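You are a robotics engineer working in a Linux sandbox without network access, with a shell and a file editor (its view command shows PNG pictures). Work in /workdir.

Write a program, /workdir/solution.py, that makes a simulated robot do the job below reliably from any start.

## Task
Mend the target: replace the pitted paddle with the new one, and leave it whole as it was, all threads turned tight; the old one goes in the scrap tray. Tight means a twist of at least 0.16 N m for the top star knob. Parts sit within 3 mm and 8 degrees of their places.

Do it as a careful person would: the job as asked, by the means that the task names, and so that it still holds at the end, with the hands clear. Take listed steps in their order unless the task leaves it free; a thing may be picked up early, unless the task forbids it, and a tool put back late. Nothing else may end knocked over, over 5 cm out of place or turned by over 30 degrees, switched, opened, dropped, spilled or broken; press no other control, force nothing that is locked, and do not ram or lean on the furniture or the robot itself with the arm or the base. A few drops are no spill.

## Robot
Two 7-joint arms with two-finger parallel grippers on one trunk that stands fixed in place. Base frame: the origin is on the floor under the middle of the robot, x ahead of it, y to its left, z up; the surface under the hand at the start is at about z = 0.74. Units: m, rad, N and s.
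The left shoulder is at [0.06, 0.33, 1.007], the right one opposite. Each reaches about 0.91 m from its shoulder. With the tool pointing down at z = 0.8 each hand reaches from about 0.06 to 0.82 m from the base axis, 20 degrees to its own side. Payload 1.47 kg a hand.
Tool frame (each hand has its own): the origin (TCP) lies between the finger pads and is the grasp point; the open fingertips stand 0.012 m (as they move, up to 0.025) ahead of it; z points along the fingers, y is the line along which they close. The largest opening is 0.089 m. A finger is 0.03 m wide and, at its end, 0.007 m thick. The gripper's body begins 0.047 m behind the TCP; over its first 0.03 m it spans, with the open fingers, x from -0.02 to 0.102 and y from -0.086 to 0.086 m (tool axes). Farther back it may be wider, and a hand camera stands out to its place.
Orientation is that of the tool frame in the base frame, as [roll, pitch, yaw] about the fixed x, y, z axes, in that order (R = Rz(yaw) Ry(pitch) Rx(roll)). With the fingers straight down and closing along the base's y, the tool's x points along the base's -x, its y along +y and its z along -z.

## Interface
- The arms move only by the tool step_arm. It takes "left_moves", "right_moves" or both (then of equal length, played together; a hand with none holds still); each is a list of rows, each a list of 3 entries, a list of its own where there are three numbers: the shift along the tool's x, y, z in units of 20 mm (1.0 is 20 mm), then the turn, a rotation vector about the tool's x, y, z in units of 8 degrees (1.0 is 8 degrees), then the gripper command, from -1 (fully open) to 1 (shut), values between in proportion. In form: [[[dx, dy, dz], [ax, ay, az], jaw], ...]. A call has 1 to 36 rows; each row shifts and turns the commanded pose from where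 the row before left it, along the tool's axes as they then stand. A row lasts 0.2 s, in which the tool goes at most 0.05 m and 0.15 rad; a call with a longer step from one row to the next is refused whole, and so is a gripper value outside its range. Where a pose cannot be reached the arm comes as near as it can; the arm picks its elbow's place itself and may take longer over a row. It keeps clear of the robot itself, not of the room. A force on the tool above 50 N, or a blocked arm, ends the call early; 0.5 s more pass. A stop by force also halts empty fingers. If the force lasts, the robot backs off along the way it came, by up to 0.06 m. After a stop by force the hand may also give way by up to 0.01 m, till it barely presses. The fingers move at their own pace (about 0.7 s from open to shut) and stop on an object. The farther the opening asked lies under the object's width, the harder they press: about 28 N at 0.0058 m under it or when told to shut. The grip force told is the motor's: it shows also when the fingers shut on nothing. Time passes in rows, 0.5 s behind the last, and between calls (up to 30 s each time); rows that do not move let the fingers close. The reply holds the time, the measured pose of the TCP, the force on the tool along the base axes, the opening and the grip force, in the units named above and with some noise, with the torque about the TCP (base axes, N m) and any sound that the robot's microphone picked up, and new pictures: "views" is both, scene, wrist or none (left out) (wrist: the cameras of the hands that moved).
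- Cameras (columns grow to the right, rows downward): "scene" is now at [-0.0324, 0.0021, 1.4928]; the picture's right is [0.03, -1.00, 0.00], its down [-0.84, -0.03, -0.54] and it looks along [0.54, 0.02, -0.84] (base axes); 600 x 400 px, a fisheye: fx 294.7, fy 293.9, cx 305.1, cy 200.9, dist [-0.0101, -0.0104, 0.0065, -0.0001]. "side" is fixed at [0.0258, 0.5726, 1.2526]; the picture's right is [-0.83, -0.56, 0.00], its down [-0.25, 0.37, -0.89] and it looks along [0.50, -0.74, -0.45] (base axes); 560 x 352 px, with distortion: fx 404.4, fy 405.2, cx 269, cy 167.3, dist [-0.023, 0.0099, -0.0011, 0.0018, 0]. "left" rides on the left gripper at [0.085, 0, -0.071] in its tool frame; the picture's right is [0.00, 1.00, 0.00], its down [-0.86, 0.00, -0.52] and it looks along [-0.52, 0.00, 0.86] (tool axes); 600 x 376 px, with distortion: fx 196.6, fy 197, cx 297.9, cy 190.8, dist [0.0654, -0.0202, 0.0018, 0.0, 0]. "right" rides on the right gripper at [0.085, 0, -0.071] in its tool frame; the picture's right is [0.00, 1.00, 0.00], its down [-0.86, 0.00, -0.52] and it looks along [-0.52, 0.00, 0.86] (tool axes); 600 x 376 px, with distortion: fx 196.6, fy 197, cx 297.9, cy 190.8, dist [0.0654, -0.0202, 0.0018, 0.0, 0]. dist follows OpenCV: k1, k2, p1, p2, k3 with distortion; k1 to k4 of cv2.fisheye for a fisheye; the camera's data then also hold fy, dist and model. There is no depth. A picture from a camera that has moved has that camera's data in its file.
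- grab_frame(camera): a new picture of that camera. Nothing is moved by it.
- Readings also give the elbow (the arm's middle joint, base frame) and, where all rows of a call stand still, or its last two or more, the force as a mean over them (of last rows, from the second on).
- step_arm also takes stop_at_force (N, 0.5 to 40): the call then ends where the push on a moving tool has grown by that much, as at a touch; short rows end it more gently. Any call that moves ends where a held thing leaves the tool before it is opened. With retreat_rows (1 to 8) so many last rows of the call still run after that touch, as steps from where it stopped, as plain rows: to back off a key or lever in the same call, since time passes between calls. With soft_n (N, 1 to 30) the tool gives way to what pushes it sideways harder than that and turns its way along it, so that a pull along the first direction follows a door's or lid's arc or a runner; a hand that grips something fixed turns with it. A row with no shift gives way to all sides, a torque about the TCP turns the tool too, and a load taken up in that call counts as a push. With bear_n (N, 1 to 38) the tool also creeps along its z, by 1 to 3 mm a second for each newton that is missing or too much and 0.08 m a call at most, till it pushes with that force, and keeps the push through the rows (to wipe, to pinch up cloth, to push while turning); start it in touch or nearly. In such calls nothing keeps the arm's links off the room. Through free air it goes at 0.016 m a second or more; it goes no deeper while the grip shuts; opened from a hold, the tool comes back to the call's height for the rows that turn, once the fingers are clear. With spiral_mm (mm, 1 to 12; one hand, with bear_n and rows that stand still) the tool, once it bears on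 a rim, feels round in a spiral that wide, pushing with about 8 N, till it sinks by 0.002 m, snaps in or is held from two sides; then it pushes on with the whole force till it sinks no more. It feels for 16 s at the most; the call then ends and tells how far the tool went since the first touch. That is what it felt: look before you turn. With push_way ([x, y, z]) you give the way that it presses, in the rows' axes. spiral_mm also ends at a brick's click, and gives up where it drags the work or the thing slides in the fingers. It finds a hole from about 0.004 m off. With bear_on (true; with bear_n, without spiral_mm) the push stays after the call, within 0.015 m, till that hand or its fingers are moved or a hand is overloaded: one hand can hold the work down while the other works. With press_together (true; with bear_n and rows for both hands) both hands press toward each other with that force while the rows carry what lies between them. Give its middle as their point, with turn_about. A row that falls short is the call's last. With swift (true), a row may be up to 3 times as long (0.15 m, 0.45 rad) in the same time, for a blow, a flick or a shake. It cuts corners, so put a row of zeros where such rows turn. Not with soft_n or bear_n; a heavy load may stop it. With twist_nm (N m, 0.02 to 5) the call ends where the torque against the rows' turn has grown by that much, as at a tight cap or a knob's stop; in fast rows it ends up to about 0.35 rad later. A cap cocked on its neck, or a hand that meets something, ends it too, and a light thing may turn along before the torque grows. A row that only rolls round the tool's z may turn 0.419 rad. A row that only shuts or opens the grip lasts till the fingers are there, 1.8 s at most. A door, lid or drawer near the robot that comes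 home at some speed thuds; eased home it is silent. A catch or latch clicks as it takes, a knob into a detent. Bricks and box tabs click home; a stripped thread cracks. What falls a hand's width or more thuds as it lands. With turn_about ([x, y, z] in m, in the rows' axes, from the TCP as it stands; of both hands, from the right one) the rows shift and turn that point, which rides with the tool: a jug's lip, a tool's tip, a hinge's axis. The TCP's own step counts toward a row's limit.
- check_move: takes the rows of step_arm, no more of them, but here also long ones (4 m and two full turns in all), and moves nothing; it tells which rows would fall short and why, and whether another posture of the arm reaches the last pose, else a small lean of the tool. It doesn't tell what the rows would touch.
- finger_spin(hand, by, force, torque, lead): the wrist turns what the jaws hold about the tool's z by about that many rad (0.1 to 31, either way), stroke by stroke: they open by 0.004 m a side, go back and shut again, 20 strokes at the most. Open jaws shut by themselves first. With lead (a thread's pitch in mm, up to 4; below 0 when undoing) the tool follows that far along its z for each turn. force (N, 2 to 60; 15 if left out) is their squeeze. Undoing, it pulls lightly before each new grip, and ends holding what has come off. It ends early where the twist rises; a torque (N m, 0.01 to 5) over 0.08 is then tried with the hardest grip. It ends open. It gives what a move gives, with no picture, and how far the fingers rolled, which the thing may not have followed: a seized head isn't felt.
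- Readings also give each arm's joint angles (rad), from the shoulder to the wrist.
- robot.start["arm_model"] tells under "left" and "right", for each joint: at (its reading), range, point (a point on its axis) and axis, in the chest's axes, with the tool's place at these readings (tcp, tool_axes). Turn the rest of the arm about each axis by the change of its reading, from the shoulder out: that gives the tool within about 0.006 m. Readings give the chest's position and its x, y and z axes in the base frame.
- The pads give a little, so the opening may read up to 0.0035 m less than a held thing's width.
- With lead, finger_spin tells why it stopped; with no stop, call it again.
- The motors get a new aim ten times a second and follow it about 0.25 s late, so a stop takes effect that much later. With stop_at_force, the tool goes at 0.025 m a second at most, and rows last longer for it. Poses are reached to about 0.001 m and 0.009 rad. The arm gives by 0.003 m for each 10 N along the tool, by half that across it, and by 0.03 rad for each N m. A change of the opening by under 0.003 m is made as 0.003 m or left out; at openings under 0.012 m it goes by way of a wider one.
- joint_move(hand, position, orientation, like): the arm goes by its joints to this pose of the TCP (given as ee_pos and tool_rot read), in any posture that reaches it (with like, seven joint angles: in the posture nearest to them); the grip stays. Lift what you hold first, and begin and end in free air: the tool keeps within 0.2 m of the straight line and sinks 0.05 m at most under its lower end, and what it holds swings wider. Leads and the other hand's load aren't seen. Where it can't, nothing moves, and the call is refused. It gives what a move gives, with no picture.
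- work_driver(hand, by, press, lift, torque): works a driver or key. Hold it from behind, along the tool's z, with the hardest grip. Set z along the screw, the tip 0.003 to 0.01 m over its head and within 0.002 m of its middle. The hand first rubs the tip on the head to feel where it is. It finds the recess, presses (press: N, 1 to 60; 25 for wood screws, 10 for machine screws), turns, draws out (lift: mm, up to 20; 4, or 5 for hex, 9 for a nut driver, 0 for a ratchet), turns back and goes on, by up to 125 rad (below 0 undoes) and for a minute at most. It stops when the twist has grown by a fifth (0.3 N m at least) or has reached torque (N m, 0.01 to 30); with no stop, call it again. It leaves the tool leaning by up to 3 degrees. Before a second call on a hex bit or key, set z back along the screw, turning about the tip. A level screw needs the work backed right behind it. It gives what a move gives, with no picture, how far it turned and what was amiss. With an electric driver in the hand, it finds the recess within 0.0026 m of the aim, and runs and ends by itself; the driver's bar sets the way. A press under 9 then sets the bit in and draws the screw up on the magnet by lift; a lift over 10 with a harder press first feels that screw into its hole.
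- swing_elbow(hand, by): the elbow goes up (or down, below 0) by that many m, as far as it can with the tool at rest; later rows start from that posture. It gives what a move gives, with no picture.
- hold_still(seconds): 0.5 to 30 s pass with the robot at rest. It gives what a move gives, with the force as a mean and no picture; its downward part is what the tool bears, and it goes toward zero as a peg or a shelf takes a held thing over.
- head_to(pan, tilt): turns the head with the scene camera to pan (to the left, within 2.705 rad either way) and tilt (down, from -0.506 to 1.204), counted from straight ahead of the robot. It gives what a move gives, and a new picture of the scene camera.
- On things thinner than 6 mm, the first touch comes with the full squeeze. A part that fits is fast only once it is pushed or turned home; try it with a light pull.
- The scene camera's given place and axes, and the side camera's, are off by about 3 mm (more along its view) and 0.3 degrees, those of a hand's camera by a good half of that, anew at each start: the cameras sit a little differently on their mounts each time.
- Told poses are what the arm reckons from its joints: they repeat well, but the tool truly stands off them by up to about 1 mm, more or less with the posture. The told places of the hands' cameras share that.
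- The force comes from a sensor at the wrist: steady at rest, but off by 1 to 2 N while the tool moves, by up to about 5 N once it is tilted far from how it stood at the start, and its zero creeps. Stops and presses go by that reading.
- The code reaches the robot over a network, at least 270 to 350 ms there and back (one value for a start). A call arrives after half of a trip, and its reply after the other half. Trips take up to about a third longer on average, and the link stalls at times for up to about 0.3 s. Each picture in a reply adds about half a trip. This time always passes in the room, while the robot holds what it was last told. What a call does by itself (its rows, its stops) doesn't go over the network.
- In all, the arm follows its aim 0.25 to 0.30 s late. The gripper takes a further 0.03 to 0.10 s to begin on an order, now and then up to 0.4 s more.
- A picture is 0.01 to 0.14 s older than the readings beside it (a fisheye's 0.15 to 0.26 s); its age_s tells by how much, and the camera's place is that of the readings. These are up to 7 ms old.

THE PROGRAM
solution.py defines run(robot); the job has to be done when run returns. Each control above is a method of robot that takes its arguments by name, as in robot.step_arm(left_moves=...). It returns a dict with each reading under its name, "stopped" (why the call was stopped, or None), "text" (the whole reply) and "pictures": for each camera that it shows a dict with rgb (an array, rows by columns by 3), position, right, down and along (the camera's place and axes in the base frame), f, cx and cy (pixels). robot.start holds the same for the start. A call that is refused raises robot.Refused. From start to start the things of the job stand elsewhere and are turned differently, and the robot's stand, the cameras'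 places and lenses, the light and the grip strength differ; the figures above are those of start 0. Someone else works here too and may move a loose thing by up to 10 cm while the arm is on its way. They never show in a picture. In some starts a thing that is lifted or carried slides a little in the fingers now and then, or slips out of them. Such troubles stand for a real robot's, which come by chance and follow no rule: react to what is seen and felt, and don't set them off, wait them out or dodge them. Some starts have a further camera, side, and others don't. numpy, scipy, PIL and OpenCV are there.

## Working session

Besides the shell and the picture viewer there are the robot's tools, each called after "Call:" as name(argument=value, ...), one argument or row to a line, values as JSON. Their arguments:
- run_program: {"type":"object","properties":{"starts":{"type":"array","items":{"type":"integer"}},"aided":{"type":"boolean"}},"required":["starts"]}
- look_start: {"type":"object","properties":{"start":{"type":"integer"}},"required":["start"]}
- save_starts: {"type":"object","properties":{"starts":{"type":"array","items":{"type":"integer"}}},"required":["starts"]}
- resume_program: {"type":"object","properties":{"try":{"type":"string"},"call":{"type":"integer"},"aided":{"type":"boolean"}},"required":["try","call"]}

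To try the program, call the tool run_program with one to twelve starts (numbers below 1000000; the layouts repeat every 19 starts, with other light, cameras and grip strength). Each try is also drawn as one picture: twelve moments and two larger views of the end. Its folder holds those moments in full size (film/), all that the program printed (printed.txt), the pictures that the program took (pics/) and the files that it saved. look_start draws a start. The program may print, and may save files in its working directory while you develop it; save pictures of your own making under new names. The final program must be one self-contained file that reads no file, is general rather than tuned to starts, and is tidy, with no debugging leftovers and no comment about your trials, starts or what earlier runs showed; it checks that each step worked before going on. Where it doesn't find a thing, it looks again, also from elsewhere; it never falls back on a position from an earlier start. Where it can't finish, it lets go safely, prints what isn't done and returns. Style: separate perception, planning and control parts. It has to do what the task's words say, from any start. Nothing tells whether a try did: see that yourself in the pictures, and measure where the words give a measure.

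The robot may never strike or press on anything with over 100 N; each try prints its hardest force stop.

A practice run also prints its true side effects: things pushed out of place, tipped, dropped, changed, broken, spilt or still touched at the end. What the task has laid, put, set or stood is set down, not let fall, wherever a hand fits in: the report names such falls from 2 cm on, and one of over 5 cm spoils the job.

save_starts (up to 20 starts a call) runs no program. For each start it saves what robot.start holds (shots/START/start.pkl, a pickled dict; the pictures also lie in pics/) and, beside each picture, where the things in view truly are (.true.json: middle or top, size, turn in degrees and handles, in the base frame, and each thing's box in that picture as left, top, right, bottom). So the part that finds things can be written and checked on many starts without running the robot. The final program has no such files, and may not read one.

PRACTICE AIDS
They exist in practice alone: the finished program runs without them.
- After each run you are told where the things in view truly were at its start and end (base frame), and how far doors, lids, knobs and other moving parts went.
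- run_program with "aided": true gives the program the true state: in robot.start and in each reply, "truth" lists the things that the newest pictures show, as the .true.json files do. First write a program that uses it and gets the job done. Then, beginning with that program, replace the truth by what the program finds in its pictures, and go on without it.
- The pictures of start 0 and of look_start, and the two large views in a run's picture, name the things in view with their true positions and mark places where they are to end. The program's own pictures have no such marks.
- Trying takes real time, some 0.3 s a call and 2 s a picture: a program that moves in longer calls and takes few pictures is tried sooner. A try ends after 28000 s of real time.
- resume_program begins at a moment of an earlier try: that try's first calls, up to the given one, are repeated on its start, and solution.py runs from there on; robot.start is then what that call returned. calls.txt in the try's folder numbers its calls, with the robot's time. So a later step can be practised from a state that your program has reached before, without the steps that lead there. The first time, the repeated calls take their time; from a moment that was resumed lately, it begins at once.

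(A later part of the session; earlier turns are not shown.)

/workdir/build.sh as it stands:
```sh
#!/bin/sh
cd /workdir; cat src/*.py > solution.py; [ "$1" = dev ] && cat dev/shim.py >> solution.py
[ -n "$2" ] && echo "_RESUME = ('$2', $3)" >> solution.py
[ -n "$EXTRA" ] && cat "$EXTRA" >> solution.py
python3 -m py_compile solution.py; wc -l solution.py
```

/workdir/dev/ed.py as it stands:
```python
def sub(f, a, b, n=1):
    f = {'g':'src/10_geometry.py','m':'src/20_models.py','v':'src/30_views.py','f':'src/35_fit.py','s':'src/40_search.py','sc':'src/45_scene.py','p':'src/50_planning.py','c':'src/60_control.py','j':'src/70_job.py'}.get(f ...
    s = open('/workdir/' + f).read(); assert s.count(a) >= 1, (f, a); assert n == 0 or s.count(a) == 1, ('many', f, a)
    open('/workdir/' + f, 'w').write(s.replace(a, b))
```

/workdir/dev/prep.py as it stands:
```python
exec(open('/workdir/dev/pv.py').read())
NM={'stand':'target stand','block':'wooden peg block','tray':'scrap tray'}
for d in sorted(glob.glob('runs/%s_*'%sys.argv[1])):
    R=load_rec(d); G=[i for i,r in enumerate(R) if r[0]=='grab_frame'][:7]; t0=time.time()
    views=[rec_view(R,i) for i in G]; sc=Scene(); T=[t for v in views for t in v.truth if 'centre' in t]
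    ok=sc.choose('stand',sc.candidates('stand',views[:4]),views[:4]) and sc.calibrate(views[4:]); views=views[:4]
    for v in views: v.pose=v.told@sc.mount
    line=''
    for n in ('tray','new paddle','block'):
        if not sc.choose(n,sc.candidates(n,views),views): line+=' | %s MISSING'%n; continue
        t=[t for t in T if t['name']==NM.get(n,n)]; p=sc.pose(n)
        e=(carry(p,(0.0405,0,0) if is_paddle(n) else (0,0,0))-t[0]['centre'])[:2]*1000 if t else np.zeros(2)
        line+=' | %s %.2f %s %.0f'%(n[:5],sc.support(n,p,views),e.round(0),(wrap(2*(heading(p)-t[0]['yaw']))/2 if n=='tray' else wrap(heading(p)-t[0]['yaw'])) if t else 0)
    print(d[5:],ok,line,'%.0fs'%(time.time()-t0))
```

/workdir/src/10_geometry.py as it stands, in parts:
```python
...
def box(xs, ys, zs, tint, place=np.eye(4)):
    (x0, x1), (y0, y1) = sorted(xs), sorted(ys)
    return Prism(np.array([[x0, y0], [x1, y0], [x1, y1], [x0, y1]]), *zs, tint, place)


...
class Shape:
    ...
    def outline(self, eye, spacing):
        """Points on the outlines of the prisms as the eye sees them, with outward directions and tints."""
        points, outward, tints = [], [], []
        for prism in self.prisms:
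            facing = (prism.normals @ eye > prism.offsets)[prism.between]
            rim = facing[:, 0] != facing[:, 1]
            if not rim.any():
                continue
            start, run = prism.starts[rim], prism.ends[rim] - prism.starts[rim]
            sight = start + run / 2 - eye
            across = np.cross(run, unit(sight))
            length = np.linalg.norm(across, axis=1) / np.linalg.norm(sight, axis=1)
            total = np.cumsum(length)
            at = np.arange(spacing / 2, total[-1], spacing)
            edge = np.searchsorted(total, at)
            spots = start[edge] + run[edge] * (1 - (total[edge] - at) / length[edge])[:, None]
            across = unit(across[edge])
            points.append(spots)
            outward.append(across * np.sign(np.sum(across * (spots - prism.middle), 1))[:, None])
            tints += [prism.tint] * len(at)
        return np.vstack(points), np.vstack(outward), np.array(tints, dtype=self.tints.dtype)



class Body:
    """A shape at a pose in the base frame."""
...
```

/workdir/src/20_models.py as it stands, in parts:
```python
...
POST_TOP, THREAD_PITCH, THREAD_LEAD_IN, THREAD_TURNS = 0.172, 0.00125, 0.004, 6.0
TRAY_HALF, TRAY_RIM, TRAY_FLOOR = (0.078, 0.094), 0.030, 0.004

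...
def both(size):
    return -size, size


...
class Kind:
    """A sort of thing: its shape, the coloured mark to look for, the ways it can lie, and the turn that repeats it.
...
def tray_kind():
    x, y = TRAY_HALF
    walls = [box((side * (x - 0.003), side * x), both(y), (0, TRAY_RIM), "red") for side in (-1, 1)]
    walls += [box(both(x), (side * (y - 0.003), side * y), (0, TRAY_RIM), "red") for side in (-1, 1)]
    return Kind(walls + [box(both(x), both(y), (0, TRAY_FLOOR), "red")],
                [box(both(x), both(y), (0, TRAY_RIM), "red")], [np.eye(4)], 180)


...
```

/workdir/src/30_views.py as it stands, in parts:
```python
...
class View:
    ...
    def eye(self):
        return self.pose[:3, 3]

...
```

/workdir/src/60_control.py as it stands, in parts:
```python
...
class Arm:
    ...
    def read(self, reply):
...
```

```bash
cd /workdir; cat dev/ed.py; python3 - <<'E'
exec(open('/workdir/dev/ed.py').read())
sub('m','''TRAY_HALF, TRAY_RIM, TRAY_FLOOR = (0.078, 0.094), 0.030, 0.004''','''TRAY_HALF, TRAY_LIP, TRAY_RIM, TRAY_FLOOR = (0.075, 0.090), 0.004, 0.030, 0.004''')
sub('m','''    walls = [box((side * (x - 0.003), side * x), both(y), (0, TRAY_RIM), "red") for side in (-1, 1)]
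    walls += [box(both(x), (side * (y - 0.003), side * y), (0, TRAY_RIM), "red") for side in (-1, 1)]
    return Kind(walls + [box(both(x), both(y), (0, TRAY_FLOOR), "red")],
                [box(both(x), both(y), (0, TRAY_RIM), "red")], [np.eye(4)], 180)
''','''    prisms = [box(both(x), both(y), (0, TRAY_FLOOR), "red")]
    for side, (inner, outer, low) in itertools.product((-1, 1), ((0.002, 0, 0), (0.001, TRAY_LIP, TRAY_RIM - 0.003))):
        prisms.append(box((side * (x - inner), side * (x + outer)), both(y), (low, TRAY_RIM), "red"))
        prisms.append(box(both(x), (side * (y - inner), side * (y + outer)), (low, TRAY_RIM), "red"))
    return Kind(prisms, [box(both(x + TRAY_LIP), both(y + TRAY_LIP), (0, TRAY_RIM), "red")], [np.eye(4)], 180)
''')
sub('g','''tints.dtype)



class Body''','''tints.dtype)


class Body''')
E
./build.sh dev; python3 dev/prep.py '018' 2>&1 | tail -14
```

```text
def sub(f, a, b, n=1):
    f = {'g':'src/10_geometry.py','m':'src/20_models.py','v':'src/30_views.py','f':'src/35_fit.py','s':'src/40_search.py','sc':'src/45_scene.py','p':'src/50_planning.py','c':'src/60_control.py','j':'src/70_job.py'}.get(f, f)
    s = open('/workdir/' + f).read(); assert s.count(a) >= 1, (f, a); assert n == 0 or s.count(a) == 1, ('many', f, a)
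    open('/workdir/' + f, 'w').write(s.replace(a, b))
1804 solution.py
018_start20 True  | tray 0.84 [-1.  1.] -0 | new p 0.97 [-2.  1.] -0 | block 0.94 [-2.  1.] -1 11s
018_start21 True  | tray 0.82 [ 2. -2.] -0 | new p 0.98 [ 1. -0.] 0 | block 0.96 [ 1. -1.] -0 11s
018_start24 True  | tray 0.89 [0. 0.] 0 | new p 0.95 [-1.  1.] 0 | block 0.89 [-1.  1.] 0 11s
018_start25 True  | tray 0.79 [ 1. -0.] 0 | new p 0.85 [1. 0.] -1 | block 0.83 [ 1. -0.] -0 11s
018_start26 True  | tray 0.91 [-2. -1.] 0 | new p 0.95 [0. 0.] 0 | block 0.92 [-1.  1.] 0 11s
018_start28 True  | tray 0.83 [1. 1.] -0 | new p 0.96 [1. 2.] -1 | block 0.86 [1. 2.] 0 10s
018_start29 True  | tray 0.81 [ 0. -0.] -0 | new p 0.94 [-1.  1.] 0 | block 0.93 [-1.  0.] -0 11s
018_start30 True  | tray 0.84 [2. 0.] -0 | new p 0.92 [2. 2.] 0 | block 0.86 [2. 1.] 0 11s
018_start31 True  | tray 0.84 [-0. -3.] -0 | new p 0.94 [-2. -1.] 0 | block 0.87 [-1. -1.] -0 11s
018_start33 True  | tray 0.86 [-2. -2.] 0 | new p 0.92 [ 0. -2.] 1 | block 0.92 [-0. -1.] 1 11s
018_start35 True  | tray 0.81 [ 1. -2.] -0 | new p 0.97 [ 0. -0.] -0 | block 0.81 [-0.  0.] 0 10s
018_start37 True  | tray 0.85 [ 0. -1.] -0 | new p 0.92 [-1.  1.] -0 | block 0.79 [-1.  1.] -0 11s
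```

Call:
run_program(
  starts=[44,52,48,43,50,46,51,53,55,38,41,42],
  aided=true,
)

```text
start 44: the program ran to its end; ended at 636 s after 269 calls; force stops 0; side effects: none; picture: runs/019_start44/film.png
truly, at the start (base frame, m): target stand middle [0.474, -0.197, 0.826], turned -100.0 degrees; white paddle middle [0.467, -0.237, 0.789], turned -100.0 degrees; brass sleeve middle [0.474, -0.197, 0.813], turned -100.0 degrees; new paddle middle [0.437, -0.456, 0.746], turned -12.0 degrees; brass sleeve middle [0.474, -0.197, 0.861], turned -100.0 degrees; yellow paddle middle [0.467, -0.237, 0.884], turned -100.0 degrees; top star knob middle [0.474, -0.197, 0.914], turned -100.0 degrees; pitted paddle middle [0.482, -0.157, 0.837], turned 80.0 degrees; scrap tray top [0.435, 0.04, 0.744], turned -90.0 degrees; scrap tray middle [0.435, 0.04, 0.755], turned -90.0 degrees; wooden peg block middle [0.504, -0.391, 0.765], turned -101.0 degrees
truly, at the end (base frame, m): target stand middle [0.474, -0.197, 0.826], turned -100.0 degrees; white paddle middle [0.467, -0.236, 0.789], turned -100.0 degrees; brass sleeve middle [0.474, -0.197, 0.813], turned -100.0 degrees; new paddle middle [0.482, -0.157, 0.836], turned 80.0 degrees; brass sleeve middle [0.474, -0.197, 0.861], turned 21.0 degrees; yellow paddle middle [0.467, -0.237, 0.884], turned -101.0 degrees; top star knob middle [0.474, -0.197, 0.914], turned -95.0 degrees; pitted paddle middle [0.436, 0.04, 0.763], turned 45.0 degrees; scrap tray top [0.435, 0.04, 0.744], turned -90.0 degrees; patch pack middle [0.345, -0.53, 0.749], turned -86.0 degrees; wooden peg block middle [0.504, -0.391, 0.765], turned -101.0 degrees; mop box middle [0.445, -0.531, 0.748], turned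 -86.0 degrees
truly, parts that move: mailer left inner wall turns from 90 (shut) to 0 (open) degrees: 0 at the start, 0 to 0 on the way, 0 at the end; mailer left wall top turns from 90 (shut) to 0 (open) degrees: 0 at the start, 0 to 0 on the way, 0 at the end; mailer left outer wall turns from 90 (shut) to 0 (open) degrees: -0 at the start, -0 to -0 on the way, -0 at the end; mailer left back ear turns from 90 (shut) to 0 (open) degrees: 0 at the start, 0 to 0 on the way, 0 at the end; mailer left lid wing turns from 90 (shut) to 0 (open) degrees: 0 at the start, 0 to 0 on the way, 0 at the end
250 Trying to put the pitted paddle in the scrap tray: the fingers did not get hold of the pitted paddle

start 52: the program ran to its end; ended at 657 s after 271 calls; force stops 0; side effects: none; picture: runs/019_start52/film.png
truly, at the start (base frame, m): target stand middle [0.475, -0.221, 0.826], turned -96.0 degrees; white paddle middle [0.471, -0.261, 0.789], turned -96.0 degrees; brass sleeve middle [0.475, -0.221, 0.813], turned -96.0 degrees; new paddle middle [0.315, -0.508, 0.746], turned -159.0 degrees; brass sleeve middle [0.475, -0.22, 0.861], turned -96.0 degrees; yellow paddle middle [0.471, -0.261, 0.884], turned -96.0 degrees; top star knob middle [0.475, -0.221, 0.914], turned -96.0 degrees; pitted paddle middle [0.479, -0.181, 0.837], turned 84.0 degrees; scrap tray top [0.385, -0.01, 0.744], turned -90.0 degrees; scrap tray middle [0.385, -0.01, 0.755], turned -90.0 degrees; wooden peg block middle [0.398, -0.424, 0.765], turned -92.0 degrees
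truly, at the end (base frame, m): target stand middle [0.475, -0.221, 0.826], turned -96.0 degrees; white paddle middle [0.47, -0.261, 0.789], turned -96.0 degrees; brass sleeve middle [0.475, -0.221, 0.813], turned -96.0 degrees; new paddle middle [0.479, -0.181, 0.836], turned 84.0 degrees; brass sleeve middle [0.475, -0.221, 0.861], turned 30.0 degrees; yellow paddle middle [0.47, -0.261, 0.884], turned -96.0 degrees; top star knob middle [0.475, -0.221, 0.914], turned -82.0 degrees; pitted paddle middle [0.383, -0.009, 0.763], turned 45.0 degrees; scrap tray top [0.385, -0.01, 0.744], turned -90.0 degrees; wooden peg block middle [0.398, -0.423, 0.765], turned -92.0 degrees; patch pack middle [0.296, -0.584, 0.749], turned -86.0 degrees; mop box middle [0.395, -0.58, 0.748], turned -86.0 degrees
truly, parts that move: mailer left inner wall turns from 90 (shut) to 0 (open) degrees: 0 at the start, 0 to 0 on the way, 0 at the end; mailer left wall top turns from 90 (shut) to 0 (open) degrees: 0 at the start, 0 to 0 on the way, 0 at the end; mailer left outer wall turns from 90 (shut) to 0 (open) degrees: -0 at the start, -0 to -0 on the way, -0 at the end; mailer left back ear turns from 90 (shut) to 0 (open) degrees: 0 at the start, 0 to 0 on the way, 0 at the end; mailer left lid wing turns from 90 (shut) to 0 (open) degrees: 0 at the start, 0 to 0 on the way, 0 at the end
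256 Trying to put the pitted paddle in the scrap tray: the fingers did not get hold of the pitted paddle

start 48: the program ran to its end; ended at 592 s after 241 calls; force stops 0; side effects: none; picture: runs/019_start48/film.png
truly, at the start (base frame, m): target stand middle [0.628, -0.038, 0.826], turned -87.0 degrees; white paddle middle [0.63, -0.078, 0.789], turned -87.0 degrees; brass sleeve middle [0.628, -0.038, 0.813], turned -87.0 degrees; new paddle middle [0.487, -0.199, 0.765], turned 147.0 degrees; brass sleeve middle [0.628, -0.037, 0.861], turned -87.0 degrees; yellow paddle middle [0.63, -0.078, 0.884], turned -87.0 degrees; top star knob middle [0.628, -0.038, 0.914], turned -87.0 degrees; pitted paddle middle [0.626, 0.003, 0.837], turned 93.0 degrees; scrap tray top [0.535, 0.19, 0.744], turned -90.0 degrees; wooden peg block middle [0.558, -0.235, 0.765], turned -75.0 degrees; patch pack middle [0.445, -0.38, 0.749], turned -86.0 degrees
truly, at the end (base frame, m): target stand middle [0.628, -0.038, 0.826], turned -87.0 degrees; white paddle middle [0.63, -0.078, 0.789], turned -87.0 degrees; brass sleeve middle [0.628, -0.038, 0.813], turned -87.0 degrees; new paddle middle [0.627, 0.003, 0.836], turned 92.0 degrees; brass sleeve middle [0.628, -0.038, 0.861], turned -10.0 degrees; yellow paddle middle [0.63, -0.078, 0.884], turned -87.0 degrees; top star knob middle [0.628, -0.038, 0.914], turned -115.0 degrees; pitted paddle middle [0.536, 0.19, 0.763], turned 48.0 degrees; scrap tray top [0.535, 0.19, 0.744], turned -90.0 degrees; patch pack middle [0.445, -0.38, 0.749], turned -86.0 degrees; mop box middle [0.545, -0.38, 0.748], turned -86.0 degrees; mailer left inner wall middle [0.48, -0.508, 0.741], turned to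 0.0 degrees (shut 90.0, open 0.0); mailer left front ear middle [0.396, -0.58, 0.741], turned to -0.0 degrees (shut 90.0, open 0.0); mailer left wall top middle [0.48, -0.54, 0.741], turned to 0.0 degrees (shut 90.0, open 0.0); wooden peg block middle [0.558, -0.235, 0.765], turned -75.0 degrees; mailer left outer wall middle [0.48, -0.572, 0.741], turned to -0.0 degrees (shut 90.0, open 0.0)
truly, parts that move: mailer left inner wall turns from 90 (shut) to 0 (open) degrees: 0 at the start, 0 to 0 on the way, 0 at the end; mailer left front ear turns from 90 (shut) to 0 (open) degrees: -0 at the start, -0 to -0 on the way, -0 at the end; mailer left wall top turns from 90 (shut) to 0 (open) degrees: 0 at the start, 0 to 0 on the way, 0 at the end; mailer left outer wall turns from 90 (shut) to 0 (open) degrees: -0 at the start, -0 to -0 on the way, -0 at the end; mailer left back ear turns from 90 (shut) to 0 (open) degrees: 0 at the start, 0 to 0 on the way, 0 at the end
257 Trying to put the pitted paddle in the scrap tray: the fingers did not get hold of the pitted paddle

start 43: the program ran to its end; ended at 585 s after 242 calls; force stops 0; side effects: none; picture: runs/019_start43/film.png
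truly, at the start (base frame, m): target stand middle [0.621, -0.069, 0.826], turned -98.0 degrees; white paddle middle [0.615, -0.109, 0.789], turned -98.0 degrees; brass sleeve middle [0.621, -0.069, 0.813], turned -98.0 degrees; new paddle middle [0.453, -0.145, 0.759], turned 136.0 degrees; brass sleeve middle [0.621, -0.069, 0.861], turned -98.0 degrees; yellow paddle middle [0.615, -0.109, 0.884], turned -98.0 degrees; top star knob middle [0.621, -0.069, 0.914], turned -98.0 degrees; pitted paddle middle [0.626, -0.029, 0.836], turned 82.0 degrees; scrap tray top [0.485, 0.14, 0.744], turned -90.0 degrees
truly, at the end (base frame, m): target stand middle [0.621, -0.069, 0.826], turned -98.0 degrees; white paddle middle [0.615, -0.109, 0.789], turned -98.0 degrees; brass sleeve middle [0.621, -0.069, 0.813], turned -98.0 degrees; new paddle middle [0.627, -0.029, 0.836], turned 82.0 degrees; brass sleeve middle [0.621, -0.069, 0.861], turned 3.0 degrees; yellow paddle middle [0.616, -0.109, 0.884], turned -97.0 degrees; top star knob middle [0.621, -0.069, 0.914], turned 180.0 degrees; pitted paddle middle [0.488, 0.14, 0.763], turned 48.0 degrees; scrap tray top [0.485, 0.14, 0.744], turned -90.0 degrees; patch pack middle [0.395, -0.43, 0.749], turned -86.0 degrees; mop box middle [0.495, -0.43, 0.748], turned -86.0 degrees; wooden peg block middle [0.49, -0.27, 0.765], turned -90.0 degrees; mailer left inner wall middle [0.43, -0.558, 0.741], turned to 0.0 degrees (shut 90.0, open 0.0); mailer left wall top middle [0.43, -0.59, 0.741], turned to 0.0 degrees (shut 90.0, open 0.0); mailer left front ear middle [0.346, -0.63, 0.741], turned to -0.0 degrees (shut 90.0, open 0.0)
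truly, parts that move: mailer left inner wall turns from 90 (shut) to 0 (open) degrees: 0 at the start, 0 to 0 on the way, 0 at the end; mailer left wall top turns from 90 (shut) to 0 (open) degrees: 0 at the start, 0 to 0 on the way, 0 at the end; mailer left front ear turns from 90 (shut) to 0 (open) degrees: -0 at the start, -0 to -0 on the way, -0 at the end; mailer left back ear turns from 90 (shut) to 0 (open) degrees: 0 at the start, 0 to 0 on the way, 0 at the end; mailer left lid wing turns from 90 (shut) to 0 (open) degrees: 0 at the start, 0 to 0 on the way, 0 at the end
247 Trying to put the pitted paddle in the scrap tray: the fingers did not get hold of the pitted paddle

start 50: the program ran to its end; ended at 594 s after 233 calls; force stops 0; side effects: none; picture: runs/019_start50/film.png
truly, at the start (base frame, m): target stand middle [0.532, -0.103, 0.826], turned -55.0 degrees; white paddle middle [0.555, -0.136, 0.789], turned -55.0 degrees; brass sleeve middle [0.532, -0.103, 0.813], turned -55.0 degrees; new paddle middle [0.453, -0.315, 0.773], turned -105.0 degrees; brass sleeve middle [0.532, -0.102, 0.861], turned -55.0 degrees; yellow paddle middle [0.555, -0.136, 0.884], turned -55.0 degrees; top star knob middle [0.532, -0.103, 0.914], turned -55.0 degrees; pitted paddle middle [0.509, -0.07, 0.836], turned 125.0 degrees; scrap tray top [0.535, 0.14, 0.744], turned -90.0 degrees; scrap tray middle [0.535, 0.14, 0.755], turned -90.0 degrees; wooden peg block middle [0.51, -0.311, 0.765], turned -90.0 degrees
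truly, at the end (base frame, m): target stand middle [0.532, -0.103, 0.826], turned -55.0 degrees; white paddle middle [0.555, -0.136, 0.789], turned -55.0 degrees; brass sleeve middle [0.532, -0.103, 0.813], turned -55.0 degrees; new paddle middle [0.508, -0.07, 0.836], turned 126.0 degrees; brass sleeve middle [0.532, -0.103, 0.861], turned 77.0 degrees; yellow paddle middle [0.556, -0.136, 0.884], turned -54.0 degrees; top star knob middle [0.532, -0.103, 0.914], turned -103.0 degrees; pitted paddle middle [0.537, 0.142, 0.763], turned 45.0 degrees; scrap tray top [0.535, 0.14, 0.744], turned -90.0 degrees; patch pack middle [0.445, -0.43, 0.749], turned -86.0 degrees; wooden peg block middle [0.51, -0.311, 0.765], turned -90.0 degrees; mop box middle [0.545, -0.43, 0.748], turned -86.0 degrees; mailer left inner wall middle [0.48, -0.558, 0.741], turned to 0.0 degrees (shut 90.0, open 0.0)
truly, parts that move: mailer left inner wall turns from 90 (shut) to 0 (open) degrees: 0 at the start, 0 to 0 on the way, 0 at the end; mailer left wall top turns from 90 (shut) to 0 (open) degrees: 0 at the start, 0 to 0 on the way, 0 at the end; mailer left back ear turns from 90 (shut) to 0 (open) degrees: 0 at the start, 0 to 0 on the way, 0 at the end; mailer left outer wall turns from 90 (shut) to 0 (open) degrees: -0 at the start, -0 to -0 on the way, -0 at the end

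start 46: the program ran to its end; ended at 627 s after 254 calls; force stops 0; side effects: none; picture: runs/019_start46/film.png
truly, at the start (base frame, m): target stand middle [0.478, -0.116, 0.826], turned -94.0 degrees; white paddle middle [0.475, -0.157, 0.789], turned -94.0 degrees; brass sleeve middle [0.478, -0.116, 0.813], turned -94.0 degrees; new paddle middle [0.61, -0.265, 0.759], turned -34.0 degrees; brass sleeve middle [0.478, -0.116, 0.861], turned -94.0 degrees; yellow paddle middle [0.475, -0.157, 0.884], turned -94.0 degrees; top star knob middle [0.478, -0.116, 0.914], turned -94.0 degrees; pitted paddle middle [0.481, -0.076, 0.837], turned 86.0 degrees; scrap tray top [0.535, 0.09, 0.744], turned -90.0 degrees; scrap tray middle [0.535, 0.09, 0.755], turned -90.0 degrees
truly, at the end (base frame, m): target stand middle [0.478, -0.116, 0.826], turned -94.0 degrees; white paddle middle [0.475, -0.156, 0.789], turned -94.0 degrees; brass sleeve middle [0.478, -0.116, 0.813], turned -95.0 degrees; new paddle middle [0.482, -0.076, 0.836], turned 85.0 degrees; brass sleeve middle [0.478, -0.116, 0.861], turned 82.0 degrees; yellow paddle middle [0.475, -0.156, 0.884], turned -94.0 degrees; top star knob middle [0.478, -0.116, 0.914], turned -146.0 degrees; pitted paddle middle [0.537, 0.092, 0.763], turned 42.0 degrees; scrap tray top [0.535, 0.09, 0.744], turned -90.0 degrees; patch pack middle [0.445, -0.48, 0.749], turned -86.0 degrees; wooden peg block middle [0.53, -0.319, 0.765], turned -106.0 degrees; mop box middle [0.545, -0.48, 0.748], turned -86.0 degrees
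truly, parts that move: mailer left inner wall turns from 90 (shut) to 0 (open) degrees: 0 at the start, 0 to 0 on the way, 0 at the end; mailer left wall top turns from 90 (shut) to 0 (open) degrees: 0 at the start, 0 to 0 on the way, 0 at the end; mailer left back ear turns from 90 (shut) to 0 (open) degrees: 0 at the start, 0 to 0 on the way, 0 at the end; mailer left outer wall turns from 90 (shut) to 0 (open) degrees: -0 at the start, -0 to -0 on the way, -0 at the end

start 51: the program ran to its end; ended at 632 s after 250 calls; force stops 0; side effects: none; picture: runs/019_start51/film.png
truly, at the start (base frame, m): target stand middle [0.467, -0.065, 0.826], turned -131.0 degrees; white paddle middle [0.441, -0.095, 0.789], turned -131.0 degrees; brass sleeve middle [0.467, -0.065, 0.813], turned -131.0 degrees; new paddle middle [0.656, -0.154, 0.759], turned -52.0 degrees; brass sleeve middle [0.468, -0.064, 0.861], turned -131.0 degrees; yellow paddle middle [0.441, -0.095, 0.884], turned -131.0 degrees; top star knob middle [0.467, -0.065, 0.914], turned -131.0 degrees; pitted paddle middle [0.494, -0.034, 0.836], turned 49.0 degrees; scrap tray top [0.535, 0.14, 0.744], turned -90.0 degrees; scrap tray middle [0.535, 0.14, 0.755], turned -90.0 degrees
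truly, at the end (base frame, m): target stand middle [0.467, -0.065, 0.826], turned -131.0 degrees; white paddle middle [0.441, -0.095, 0.789], turned -131.0 degrees; brass sleeve middle [0.468, -0.064, 0.813], turned -131.0 degrees; new paddle middle [0.494, -0.034, 0.836], turned 49.0 degrees; brass sleeve middle [0.468, -0.064, 0.861], turned -7.0 degrees; yellow paddle middle [0.441, -0.095, 0.884], turned -132.0 degrees; top star knob middle [0.467, -0.065, 0.914], turned 143.0 degrees; pitted paddle middle [0.536, 0.143, 0.763], turned 45.0 degrees; scrap tray top [0.535, 0.14, 0.744], turned -90.0 degrees; patch pack middle [0.445, -0.43, 0.749], turned -86.0 degrees; mop box middle [0.545, -0.43, 0.748], turned -86.0 degrees; mailer left inner wall middle [0.48, -0.558, 0.741], turned to 0.0 degrees (shut 90.0, open 0.0)
truly, parts that move: mailer left inner wall turns from 90 (shut) to 0 (open) degrees: 0 at the start, 0 to 0 on the way, 0 at the end; mailer left wall top turns from 90 (shut) to 0 (open) degrees: 0 at the start, 0 to 0 on the way, 0 at the end; mailer left back ear turns from 90 (shut) to 0 (open) degrees: 0 at the start, 0 to 0 on the way, 0 at the end; mailer left outer wall turns from 90 (shut) to 0 (open) degrees: -0 at the start, -0 to -0 on the way, -0 at the end; mailer left front ear turns from 90 (shut) to 0 (open) degrees: -0 at the start, -0 to -0 on the way, -0 at the end
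344 Trying to put back the sleeve: the fingers did not get hold of the upper sleeve

start 53: the program ran to its end; ended at 666 s after 262 calls; force stops 0; side effects: none; picture: runs/019_start53/film.png
truly, at the start (base frame, m): target stand middle [0.581, -0.155, 0.826], turned -96.0 degrees; white paddle middle [0.577, -0.195, 0.789], turned -96.0 degrees; brass sleeve middle [0.581, -0.155, 0.813], turned -96.0 degrees; new paddle middle [0.524, -0.026, 0.759], turned -9.0 degrees; brass sleeve middle [0.581, -0.154, 0.861], turned -96.0 degrees; yellow paddle middle [0.577, -0.195, 0.884], turned -96.0 degrees; top star knob middle [0.581, -0.155, 0.914], turned -96.0 degrees; pitted paddle middle [0.586, -0.114, 0.837], turned 84.0 degrees; scrap tray top [0.535, 0.09, 0.744], turned -90.0 degrees; scrap tray middle [0.535, 0.09, 0.755], turned -90.0 degrees
truly, at the end (base frame, m): target stand middle [0.581, -0.155, 0.826], turned -96.0 degrees; white paddle middle [0.577, -0.195, 0.789], turned -96.0 degrees; brass sleeve middle [0.581, -0.154, 0.813], turned -96.0 degrees; new paddle middle [0.587, -0.115, 0.836], turned 82.0 degrees; brass sleeve middle [0.581, -0.154, 0.861], turned 26.0 degrees; yellow paddle middle [0.577, -0.195, 0.884], turned -96.0 degrees; top star knob middle [0.581, -0.155, 0.914], turned -117.0 degrees; pitted paddle middle [0.533, 0.088, 0.763], turned 42.0 degrees; scrap tray top [0.535, 0.09, 0.744], turned -90.0 degrees; patch pack middle [0.445, -0.48, 0.749], turned -86.0 degrees; wooden peg block middle [0.54, -0.32, 0.765], turned -90.0 degrees; mop box middle [0.545, -0.48, 0.748], turned -86.0 degrees
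truly, parts that move: mailer left inner wall turns from 90 (shut) to 0 (open) degrees: 0 at the start, 0 to 0 on the way, 0 at the end; mailer left wall top turns from 90 (shut) to 0 (open) degrees: 0 at the start, 0 to 0 on the way, 0 at the end; mailer left back ear turns from 90 (shut) to 0 (open) degrees: 0 at the start, 0 to 0 on the way, 0 at the end; mailer left outer wall turns from 90 (shut) to 0 (open) degrees: -0 at the start, -0 to -0 on the way, -0 at the end
255 Trying to put the pitted paddle in the scrap tray: the fingers did not get hold of the pitted paddle
423 Trying to put back the yellow paddle: the part slipped out of the fingers

start 55: the program ran to its end; ended at 455 s after 180 calls; force stops 0; side effects: none; picture: runs/019_start55/film.png
truly, at the start (base frame, m): target stand middle [0.47, -0.083, 0.826], turned -70.0 degrees; white paddle middle [0.484, -0.121, 0.789], turned -70.0 degrees; brass sleeve middle [0.47, -0.083, 0.813], turned -70.0 degrees; new paddle middle [0.332, -0.107, 0.759], turned 151.0 degrees; brass sleeve middle [0.47, -0.082, 0.861], turned -70.0 degrees; yellow paddle middle [0.484, -0.121, 0.884], turned -70.0 degrees; top star knob middle [0.47, -0.083, 0.914], turned -70.0 degrees; pitted paddle middle [0.457, -0.045, 0.837], turned 110.0 degrees; scrap tray top [0.385, 0.14, 0.744], turned -90.0 degrees; scrap tray middle [0.385, 0.14, 0.755], turned -90.0 degrees; wooden peg block middle [0.39, -0.27, 0.765], turned -90.0 degrees
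truly, at the end (base frame, m): target stand middle [0.47, -0.083, 0.826], turned -70.0 degrees; white paddle middle [0.484, -0.121, 0.788], turned -70.0 degrees; brass sleeve middle [0.47, -0.083, 0.813], turned -70.0 degrees; new paddle middle [0.456, -0.045, 0.836], turned 111.0 degrees; brass sleeve middle [0.257, -0.13, 0.751], turned -80.0 degrees; yellow paddle middle [0.554, -0.244, 0.759], turned -90.0 degrees; top star knob middle [0.336, -0.012, 0.754], turned 1.0 degrees; pitted paddle middle [0.385, 0.142, 0.763], turned 55.0 degrees; scrap tray top [0.385, 0.14, 0.744], turned -90.0 degrees; patch pack middle [0.295, -0.43, 0.749], turned -86.0 degrees; mop box middle [0.395, -0.43, 0.748], turned -86.0 degrees; wooden peg block middle [0.39, -0.27, 0.765], turned -90.0 degrees; mailer left inner wall middle [0.33, -0.558, 0.741], turned to 0.0 degrees (shut 90.0, open 0.0); mailer left wall top middle [0.33, -0.59, 0.741], turned to 0.0 degrees (shut 90.0, open 0.0); mailer left outer wall middle [0.33, -0.622, 0.741], turned to -0.0 degrees (shut 90.0, open 0.0)
truly, parts that move: mailer left inner wall turns from 90 (shut) to 0 (open) degrees: 0 at the start, 0 to 0 on the way, 0 at the end; mailer left wall top turns from 90 (shut) to 0 (open) degrees: 0 at the start, 0 to 0 on the way, 0 at the end; mailer left outer wall turns from 90 (shut) to 0 (open) degrees: -0 at the start, -0 to -0 on the way, -0 at the end; mailer left lid wing turns from 90 (shut) to 0 (open) degrees: 0 at the start, 0 to 0 on the way, 0 at the end; mailer left back ear turns from 90 (shut) to 0 (open) degrees: 0 at the start, 0 to 0 on the way, 0 at the end; mailer left front ear turns from 90 (shut) to 0 (open) degrees: -0 at the start, -0 to -0 on the way, -0 at the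 end
249 Trying to put the pitted paddle in the scrap tray: the fingers did not get hold of the pitted paddle
348 Trying to put on the new paddle: the right arm did not get where it was sent

start 38: the program ran to its end; ended at 511 s after 203 calls; force stops 0; side effects: none; picture: runs/019_start38/film.png
truly, at the start (base frame, m): target stand middle [0.546, -0.087, 0.826], turned -110.0 degrees; white paddle middle [0.532, -0.125, 0.789], turned -110.0 degrees; brass sleeve middle [0.546, -0.087, 0.813], turned -110.0 degrees; new paddle middle [0.398, -0.357, 0.746], turned 167.0 degrees; brass sleeve middle [0.546, -0.087, 0.861], turned -110.0 degrees; yellow paddle middle [0.532, -0.125, 0.884], turned -110.0 degrees; top star knob middle [0.546, -0.087, 0.914], turned -110.0 degrees; pitted paddle middle [0.56, -0.049, 0.837], turned 70.0 degrees; scrap tray top [0.485, 0.14, 0.744], turned -90.0 degrees; wooden peg block middle [0.442, -0.272, 0.765], turned -97.0 degrees; scrap tray middle [0.485, 0.14, 0.755], turned -90.0 degrees
truly, at the end (base frame, m): target stand middle [0.546, -0.087, 0.826], turned -110.0 degrees; white paddle middle [0.532, -0.125, 0.788], turned -110.0 degrees; brass sleeve middle [0.545, -0.087, 0.813], turned -110.0 degrees; new paddle middle [0.558, -0.049, 0.836], turned 72.0 degrees; brass sleeve middle [0.446, -0.118, 0.751], turned -29.0 degrees; yellow paddle middle [0.364, -0.118, 0.759], turned -120.0 degrees; top star knob middle [0.432, -0.034, 0.754], turned -29.0 degrees; pitted paddle middle [0.488, 0.138, 0.763], turned 48.0 degrees; scrap tray top [0.485, 0.14, 0.744], turned -90.0 degrees; patch pack middle [0.395, -0.43, 0.749], turned -86.0 degrees; wooden peg block middle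 [0.442, -0.272, 0.765], turned -97.0 degrees; mop box middle [0.495, -0.43, 0.748], turned -86.0 degrees; mailer left inner wall middle [0.43, -0.558, 0.741], turned to 0.0 degrees (shut 90.0, open 0.0); mailer left wall top middle [0.43, -0.59, 0.741], turned to 0.0 degrees (shut 90.0, open 0.0); mailer left front ear middle [0.346, -0.63, 0.741], turned to -0.0 degrees (shut 90.0, open 0.0)
truly, parts that move: mailer left inner wall turns from 90 (shut) to 0 (open) degrees: 0 at the start, 0 to 0 on the way, 0 at the end; mailer left wall top turns from 90 (shut) to 0 (open) degrees: 0 at the start, 0 to 0 on the way, 0 at the end; mailer left front ear turns from 90 (shut) to 0 (open) degrees: -0 at the start, -0 to -0 on the way, -0 at the end; mailer left back ear turns from 90 (shut) to 0 (open) degrees: 0 at the start, 0 to 0 on the way, 0 at the end; mailer left lid wing turns from 90 (shut) to 0 (open) degrees: 0 at the start, 0 to 0 on the way, 0 at the end; mailer left outer wall turns from 90 (shut) to 0 (open) degrees: -0 at the start, -0 to -0 on the way, -0 at the end
253 Trying to put the pitted paddle in the scrap tray: the fingers did not get hold of the pitted paddle
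397 Trying to put on the new paddle: the right arm did not get where it was sent

start 41: the program ran to its end; ended at 595 s after 244 calls; force stops 0; side effects: none; picture: runs/019_start41/film.png
truly, at the start (base frame, m): target stand middle [0.478, -0.062, 0.826], turned -51.0 degrees; white paddle middle [0.503, -0.094, 0.789], turned -51.0 degrees; brass sleeve middle [0.478, -0.062, 0.813], turned -51.0 degrees; new paddle middle [0.257, -0.282, 0.773], turned -141.0 degrees; brass sleeve middle [0.478, -0.062, 0.861], turned -51.0 degrees; yellow paddle middle [0.503, -0.094, 0.884], turned -51.0 degrees; top star knob middle [0.478, -0.062, 0.914], turned -51.0 degrees; pitted paddle middle [0.453, -0.03, 0.836], turned 129.0 degrees; scrap tray top [0.385, 0.14, 0.744], turned -90.0 degrees; wooden peg block middle [0.34, -0.273, 0.765], turned -101.0 degrees; target leaflet middle [0.697, -0.137, 0.873], turned -91.0 degrees; mop box middle [0.395, -0.43, 0.748], turned -86.0 degrees; patch pack middle [0.295, -0.43, 0.749], turned -86.0 degrees; scrap tray middle [0.385, 0.14, 0.755], turned -90.0 degrees
truly, at the end (base frame, m): target stand middle [0.478, -0.062, 0.826], turned -51.0 degrees; white paddle middle [0.503, -0.093, 0.789], turned -51.0 degrees; brass sleeve middle [0.478, -0.062, 0.813], turned -51.0 degrees; new paddle middle [0.453, -0.03, 0.836], turned 129.0 degrees; brass sleeve middle [0.478, -0.062, 0.861], turned -8.0 degrees; yellow paddle middle [0.503, -0.093, 0.884], turned -51.0 degrees; top star knob middle [0.478, -0.062, 0.914], turned -77.0 degrees; pitted paddle middle [0.386, 0.141, 0.763], turned 55.0 degrees; scrap tray top [0.385, 0.141, 0.744], turned -90.0 degrees; patch pack middle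 [0.295, -0.43, 0.749], turned -86.0 degrees; wooden peg block middle [0.34, -0.273, 0.765], turned -101.0 degrees; mop box middle [0.395, -0.43, 0.748], turned -86.0 degrees; mailer left inner wall middle [0.33, -0.558, 0.741], turned to 0.0 degrees (shut 90.0, open 0.0); mailer left wall top middle [0.33, -0.59, 0.741], turned to 0.0 degrees (shut 90.0, open 0.0); mailer left outer wall middle [0.33, -0.622, 0.741], turned to -0.0 degrees (shut 90.0, open 0.0)
truly, parts that move: mailer left inner wall turns from 90 (shut) to 0 (open) degrees: 0 at the start, 0 to 0 on the way, 0 at the end; mailer left wall top turns from 90 (shut) to 0 (open) degrees: 0 at the start, 0 to 0 on the way, 0 at the end; mailer left outer wall turns from 90 (shut) to 0 (open) degrees: -0 at the start, -0 to -0 on the way, -0 at the end; mailer left lid wing turns from 90 (shut) to 0 (open) degrees: 0 at the start, 0 to 0 on the way, 0 at the end; mailer left back ear turns from 90 (shut) to 0 (open) degrees: 0 at the start, 0 to 0 on the way, 0 at the end; mailer left front ear turns from 90 (shut) to 0 (open) degrees: -0 at the start, -0 to -0 on the way, -0 at the end
249 Trying to put the pitted paddle in the scrap tray: the fingers did not get hold of the pitted paddle

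start 42: the program ran to its end; ended at 584 s after 231 calls; force stops 0; side effects: none; picture: runs/019_start42/film.png
truly, at the start (base frame, m): target stand middle [0.395, -0.177, 0.826], turned -94.0 degrees; white paddle middle [0.392, -0.217, 0.789], turned -94.0 degrees; brass sleeve middle [0.395, -0.177, 0.813], turned -94.0 degrees; new paddle middle [0.576, -0.223, 0.759], turned -43.0 degrees; brass sleeve middle [0.395, -0.176, 0.861], turned -94.0 degrees; yellow paddle middle [0.392, -0.217, 0.884], turned -94.0 degrees; top star knob middle [0.395, -0.177, 0.914], turned -94.0 degrees; pitted paddle middle [0.398, -0.136, 0.837], turned 86.0 degrees; scrap tray top [0.435, 0.04, 0.744], turned -90.0 degrees; mop box middle [0.445, -0.53, 0.748], turned -86.0 degrees; wooden peg block middle [0.44, -0.37, 0.765], turned -90.0 degrees; patch pack middle [0.345, -0.53, 0.749], turned -86.0 degrees; mailer left inner wall middle [0.38, -0.658, 0.741], turned to 0.0 degrees (shut 90.0, open 0.0); mailer left wall top middle [0.38, -0.69, 0.741], turned to 0.0 degrees (shut 90.0, open 0.0); scrap tray middle [0.435, 0.04, 0.755], turned -90.0 degrees; mailer left back ear middle [0.464, -0.73, 0.741], turned to 0.0 degrees (shut 90.0, open 0.0)
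truly, at the end (base frame, m): target stand middle [0.395, -0.178, 0.826], turned -95.0 degrees; white paddle middle [0.392, -0.218, 0.789], turned -95.0 degrees; brass sleeve middle [0.395, -0.177, 0.813], turned -95.0 degrees; new paddle middle [0.399, -0.137, 0.837], turned 84.0 degrees; brass sleeve middle [0.395, -0.177, 0.861], turned 31.0 degrees; yellow paddle middle [0.392, -0.218, 0.884], turned -94.0 degrees; top star knob middle [0.395, -0.178, 0.914], turned 167.0 degrees; pitted paddle middle [0.435, 0.044, 0.763], turned 46.0 degrees; scrap tray top [0.435, 0.04, 0.744], turned -90.0 degrees; wooden peg block middle [0.44, -0.37, 0.765], turned -90.0 degrees; patch pack middle [0.345, -0.53, 0.749], turned -86.0 degrees; mop box middle [0.445, -0.53, 0.748], turned -86.0 degrees
truly, parts that move: mailer left inner wall turns from 90 (shut) to 0 (open) degrees: 0 at the start, 0 to 0 on the way, 0 at the end; mailer left wall top turns from 90 (shut) to 0 (open) degrees: 0 at the start, 0 to 0 on the way, 0 at the end; mailer left back ear turns from 90 (shut) to 0 (open) degrees: 0 at the start, 0 to 0 on the way, 0 at the end; mailer left outer wall turns from 90 (shut) to 0 (open) degrees: -0 at the start, -0 to -0 on the way, -0 at the end
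347 Trying to put on the new paddle: the right arm did not get where it was sent
```

```bash
cd /workdir; cat dev/tr.sh; dev/tr.sh 019_start44 228 275
```

```text
#!/bin/sh
# tr.sh run t0 t1 [width]
awk -v a=$2 -v b=$3 '$1+0>=a && $1+0<=b' /workdir/runs/$1/trace.txt | grep -v " off " | sed 's/bring_over_post/bop/; s/stop_at_force/saf/; s/  */ /g; s/(right hand): force the row.s lin.*/f/' | cut -c1-${4:-190}
 229.5 #95 set_down.lower.move r 5 [ 0.3591 -0.1203 0.827 ] F [0.0, -0.2, -0.3] Tz 0.0 w 0.0173 
 232.4 #96 set_down.lower.feel r 10 {'saf': 3} [ 0.3589 -0.1205 0.7801] F [0.1, -0.2, -0.2] Tz 0.0 w 0.0173 
 234.4 #97 set_down.lower.feel r 11 {'saf': 2} [ 0.3591 -0.1206 0.7735] F [0.0, -0.2, 0.1] Tz 0.0 w 0.0173 STOP 6 f
 235.6 #98 leave.let_go.grip r 1 [ 0.3591 -0.1206 0.7735] F [0.1, -0.3, 0.1] Tz 0.0 w 0.0365 
 237.1 #99 lower.leave.move r 3 [ 0.3592 -0.1223 0.824 ] F [0.1, -0.3, 0.1] Tz 0.0 w 0.0365 
 237.1 refine upper sleeve 1 0.96 at [ 0.359 -0.12 0.751] err [-0.4 -0.8 -0.1] yaw -89.1/-91 tilt 2.0/0
 239.8 #101 leave.go_above.travel r 6 [ 0.3593 -0.122 0.9847] F [-0.1, -0.4, -0.2] Tz 0.0 w 0.0365 
 239.8 grasp pitted paddle cost 1.9 open 0.029 [0. 0. 0.0223] yaw -100 room 0.0011
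 244.7 #102 close_on.go_above.travel r 20 [ 0.4746 -0.1973 0.9854] F [-0.2, 0.2, 0.1] Tz 0.0 w 0.0292 
 244.7 refine stand 1 0.98 at [ 0.475 -0.197 0.74 ] err [ 0.9 -0.4 0.2] yaw -100.4/-100 tilt 0.0/0
 244.7 refine stand 1 0.98 at [ 0.475 -0.197 0.74 ] err [ 0.9 -0.4 0.2] yaw -100.4/-100 tilt 0.0/0
 244.7 refine pitted paddle 1 0.98 at [ 0.475 -0.198 0.837] err [0.1 0.2 1. ] yaw 79.6/80 tilt 1.0/3
 244.7 grasp pitted paddle cost 1.5 open 0.029 [0. 0. 0.0223] yaw -100 room 0.0011
 247.1 #104 close_on.hover.move r 4 [ 0.4752 -0.1968 0.8892] F [-0.3, -0.1, 0.5] Tz 0.0 w 0.0292 
 249.5 #105 close_on.reach_for.feel r 7 {'saf': 4} [ 0.4743 -0.1979 0.8654] F [-0.5, -0.4, 0.7] Tz 0.02 w 0.0292 STOP 7 f
 249.5 PRINT Trying to put the pitted paddle in the scrap tray: the fingers did not get hold of the pitted paddle
 250.6 #106 recover.grip r 1 [ 0.4744 -0.1978 0.8654] F [-0.5, -0.4, 0.4] Tz 0.01 w 0.0292 
 256.2 #107 recover.feel r 24 {'saf': 6} [ 0.475 -0.1975 0.9854] F [-0.1, -0.2, 0.1] Tz -0.01 w 0.0292 
 259.7 #108 look_near.view_from.travel r 13 [ 0.4843 -0.2277 0.9855] F [-0.2, 0.0, 0.3] Tz -0.01 w 0.0292 
 261.9 #110 look_near.view_from.travel r 4 [ 0.4797 -0.0883 0.9852] F [0.0, -0.2, 0.2] Tz 0.0 w 0.0292 
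 261.9 refine pitted paddle 2 0.94 at [ 0.475 -0.198 0.837] err [-0.4 0.3 -0.3] yaw 80.3/80 tilt 2.1/3
 261.9 refine pitted paddle 2 0.00 at [ 0.475 -0.198 0.921] err [ 0.1 0.3 85.6] yaw 79.4/80 tilt 0.5/3
 261.9 refine pitted paddle 2 0.09 at [ 0.588 -0.13 0.765] err [ 66. 34.9 -66.8] yaw 170.0/80 tilt 6.2/3
 261.9 refine pitted paddle 2 0.07 at [ 0.435 -0.105 0.763] err [ -6.7 47.1 -69.2] yaw -8.5/80 tilt 5.7/3
 261.9 refine pitted paddle 2 0.30 at [ 0.53 -0.043 0.766] err [ 37.4 77.8 -58.8] yaw -105.4/80 tilt 19.1/3
 261.9 refine pitted paddle 2 0.06 at [ 0.587 -0.104 0.765] err [ 65.8 46.9 -66.6] yaw -170.1/80 tilt 7.7/3
 261.9 refine pitted paddle 2 0.02 at [ 0.442 -0.075 0.765] err [ -4.7 62.9 -70.7] yaw -29.7/80 tilt 2.1/3
 261.9 refine pitted paddle 2 0.05 at [ 0.431 -0.132 0.768] err [-11.2 34.1 -65.4] yaw 10.9/80 tilt 6.2/3
 261.9 grasp pitted paddle cost 4.5 open 0.038 [0. 0. 0.0305] yaw -100 room 0.0024
 267.2 #112 close_on.go_above.travel r 13 [ 0.4744 -0.1968 0.9848] F [-0.2, 0.2, 0.2] Tz -0.01 w 0.0383 
 267.2 refine stand 1 0.99 at [ 0.475 -0.198 0.74 ] err [ 0.8 -0.7 0.2] yaw -100.4/-100 tilt 0.0/0
 267.2 refine stand 1 0.99 at [ 0.475 -0.198 0.74 ] err [ 0.8 -0.7 0.2] yaw -100.4/-100 tilt 0.0/0
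 267.2 refine pitted paddle 1 0.97 at [ 0.475 -0.198 0.837] err [-0. -0.1 1.4] yaw 79.6/80 tilt 0.9/3
 267.2 grasp pitted paddle cost 4.3 open 0.038 [0. 0. 0.0305] yaw -100 room 0.0029
 269.4 #114 close_on.hover.move r 3 [ 0.4749 -0.1975 0.8984] F [0.2, -0.1, 0.2] Tz -0.02 w 0.0383 
 271.5 #115 close_on.reach_for.feel r 6 {'saf': 4} [ 0.4748 -0.1981 0.8679] F [-0.3, -0.1, 0.3] Tz 0.01 w 0.0383 
 273.0 #116 close_on.reach_for.grip r 1 [ 0.4747 -0.198 0.8682] F [-1.2, -0.3, 0.5] Tz 0.01 w 0.02 
```

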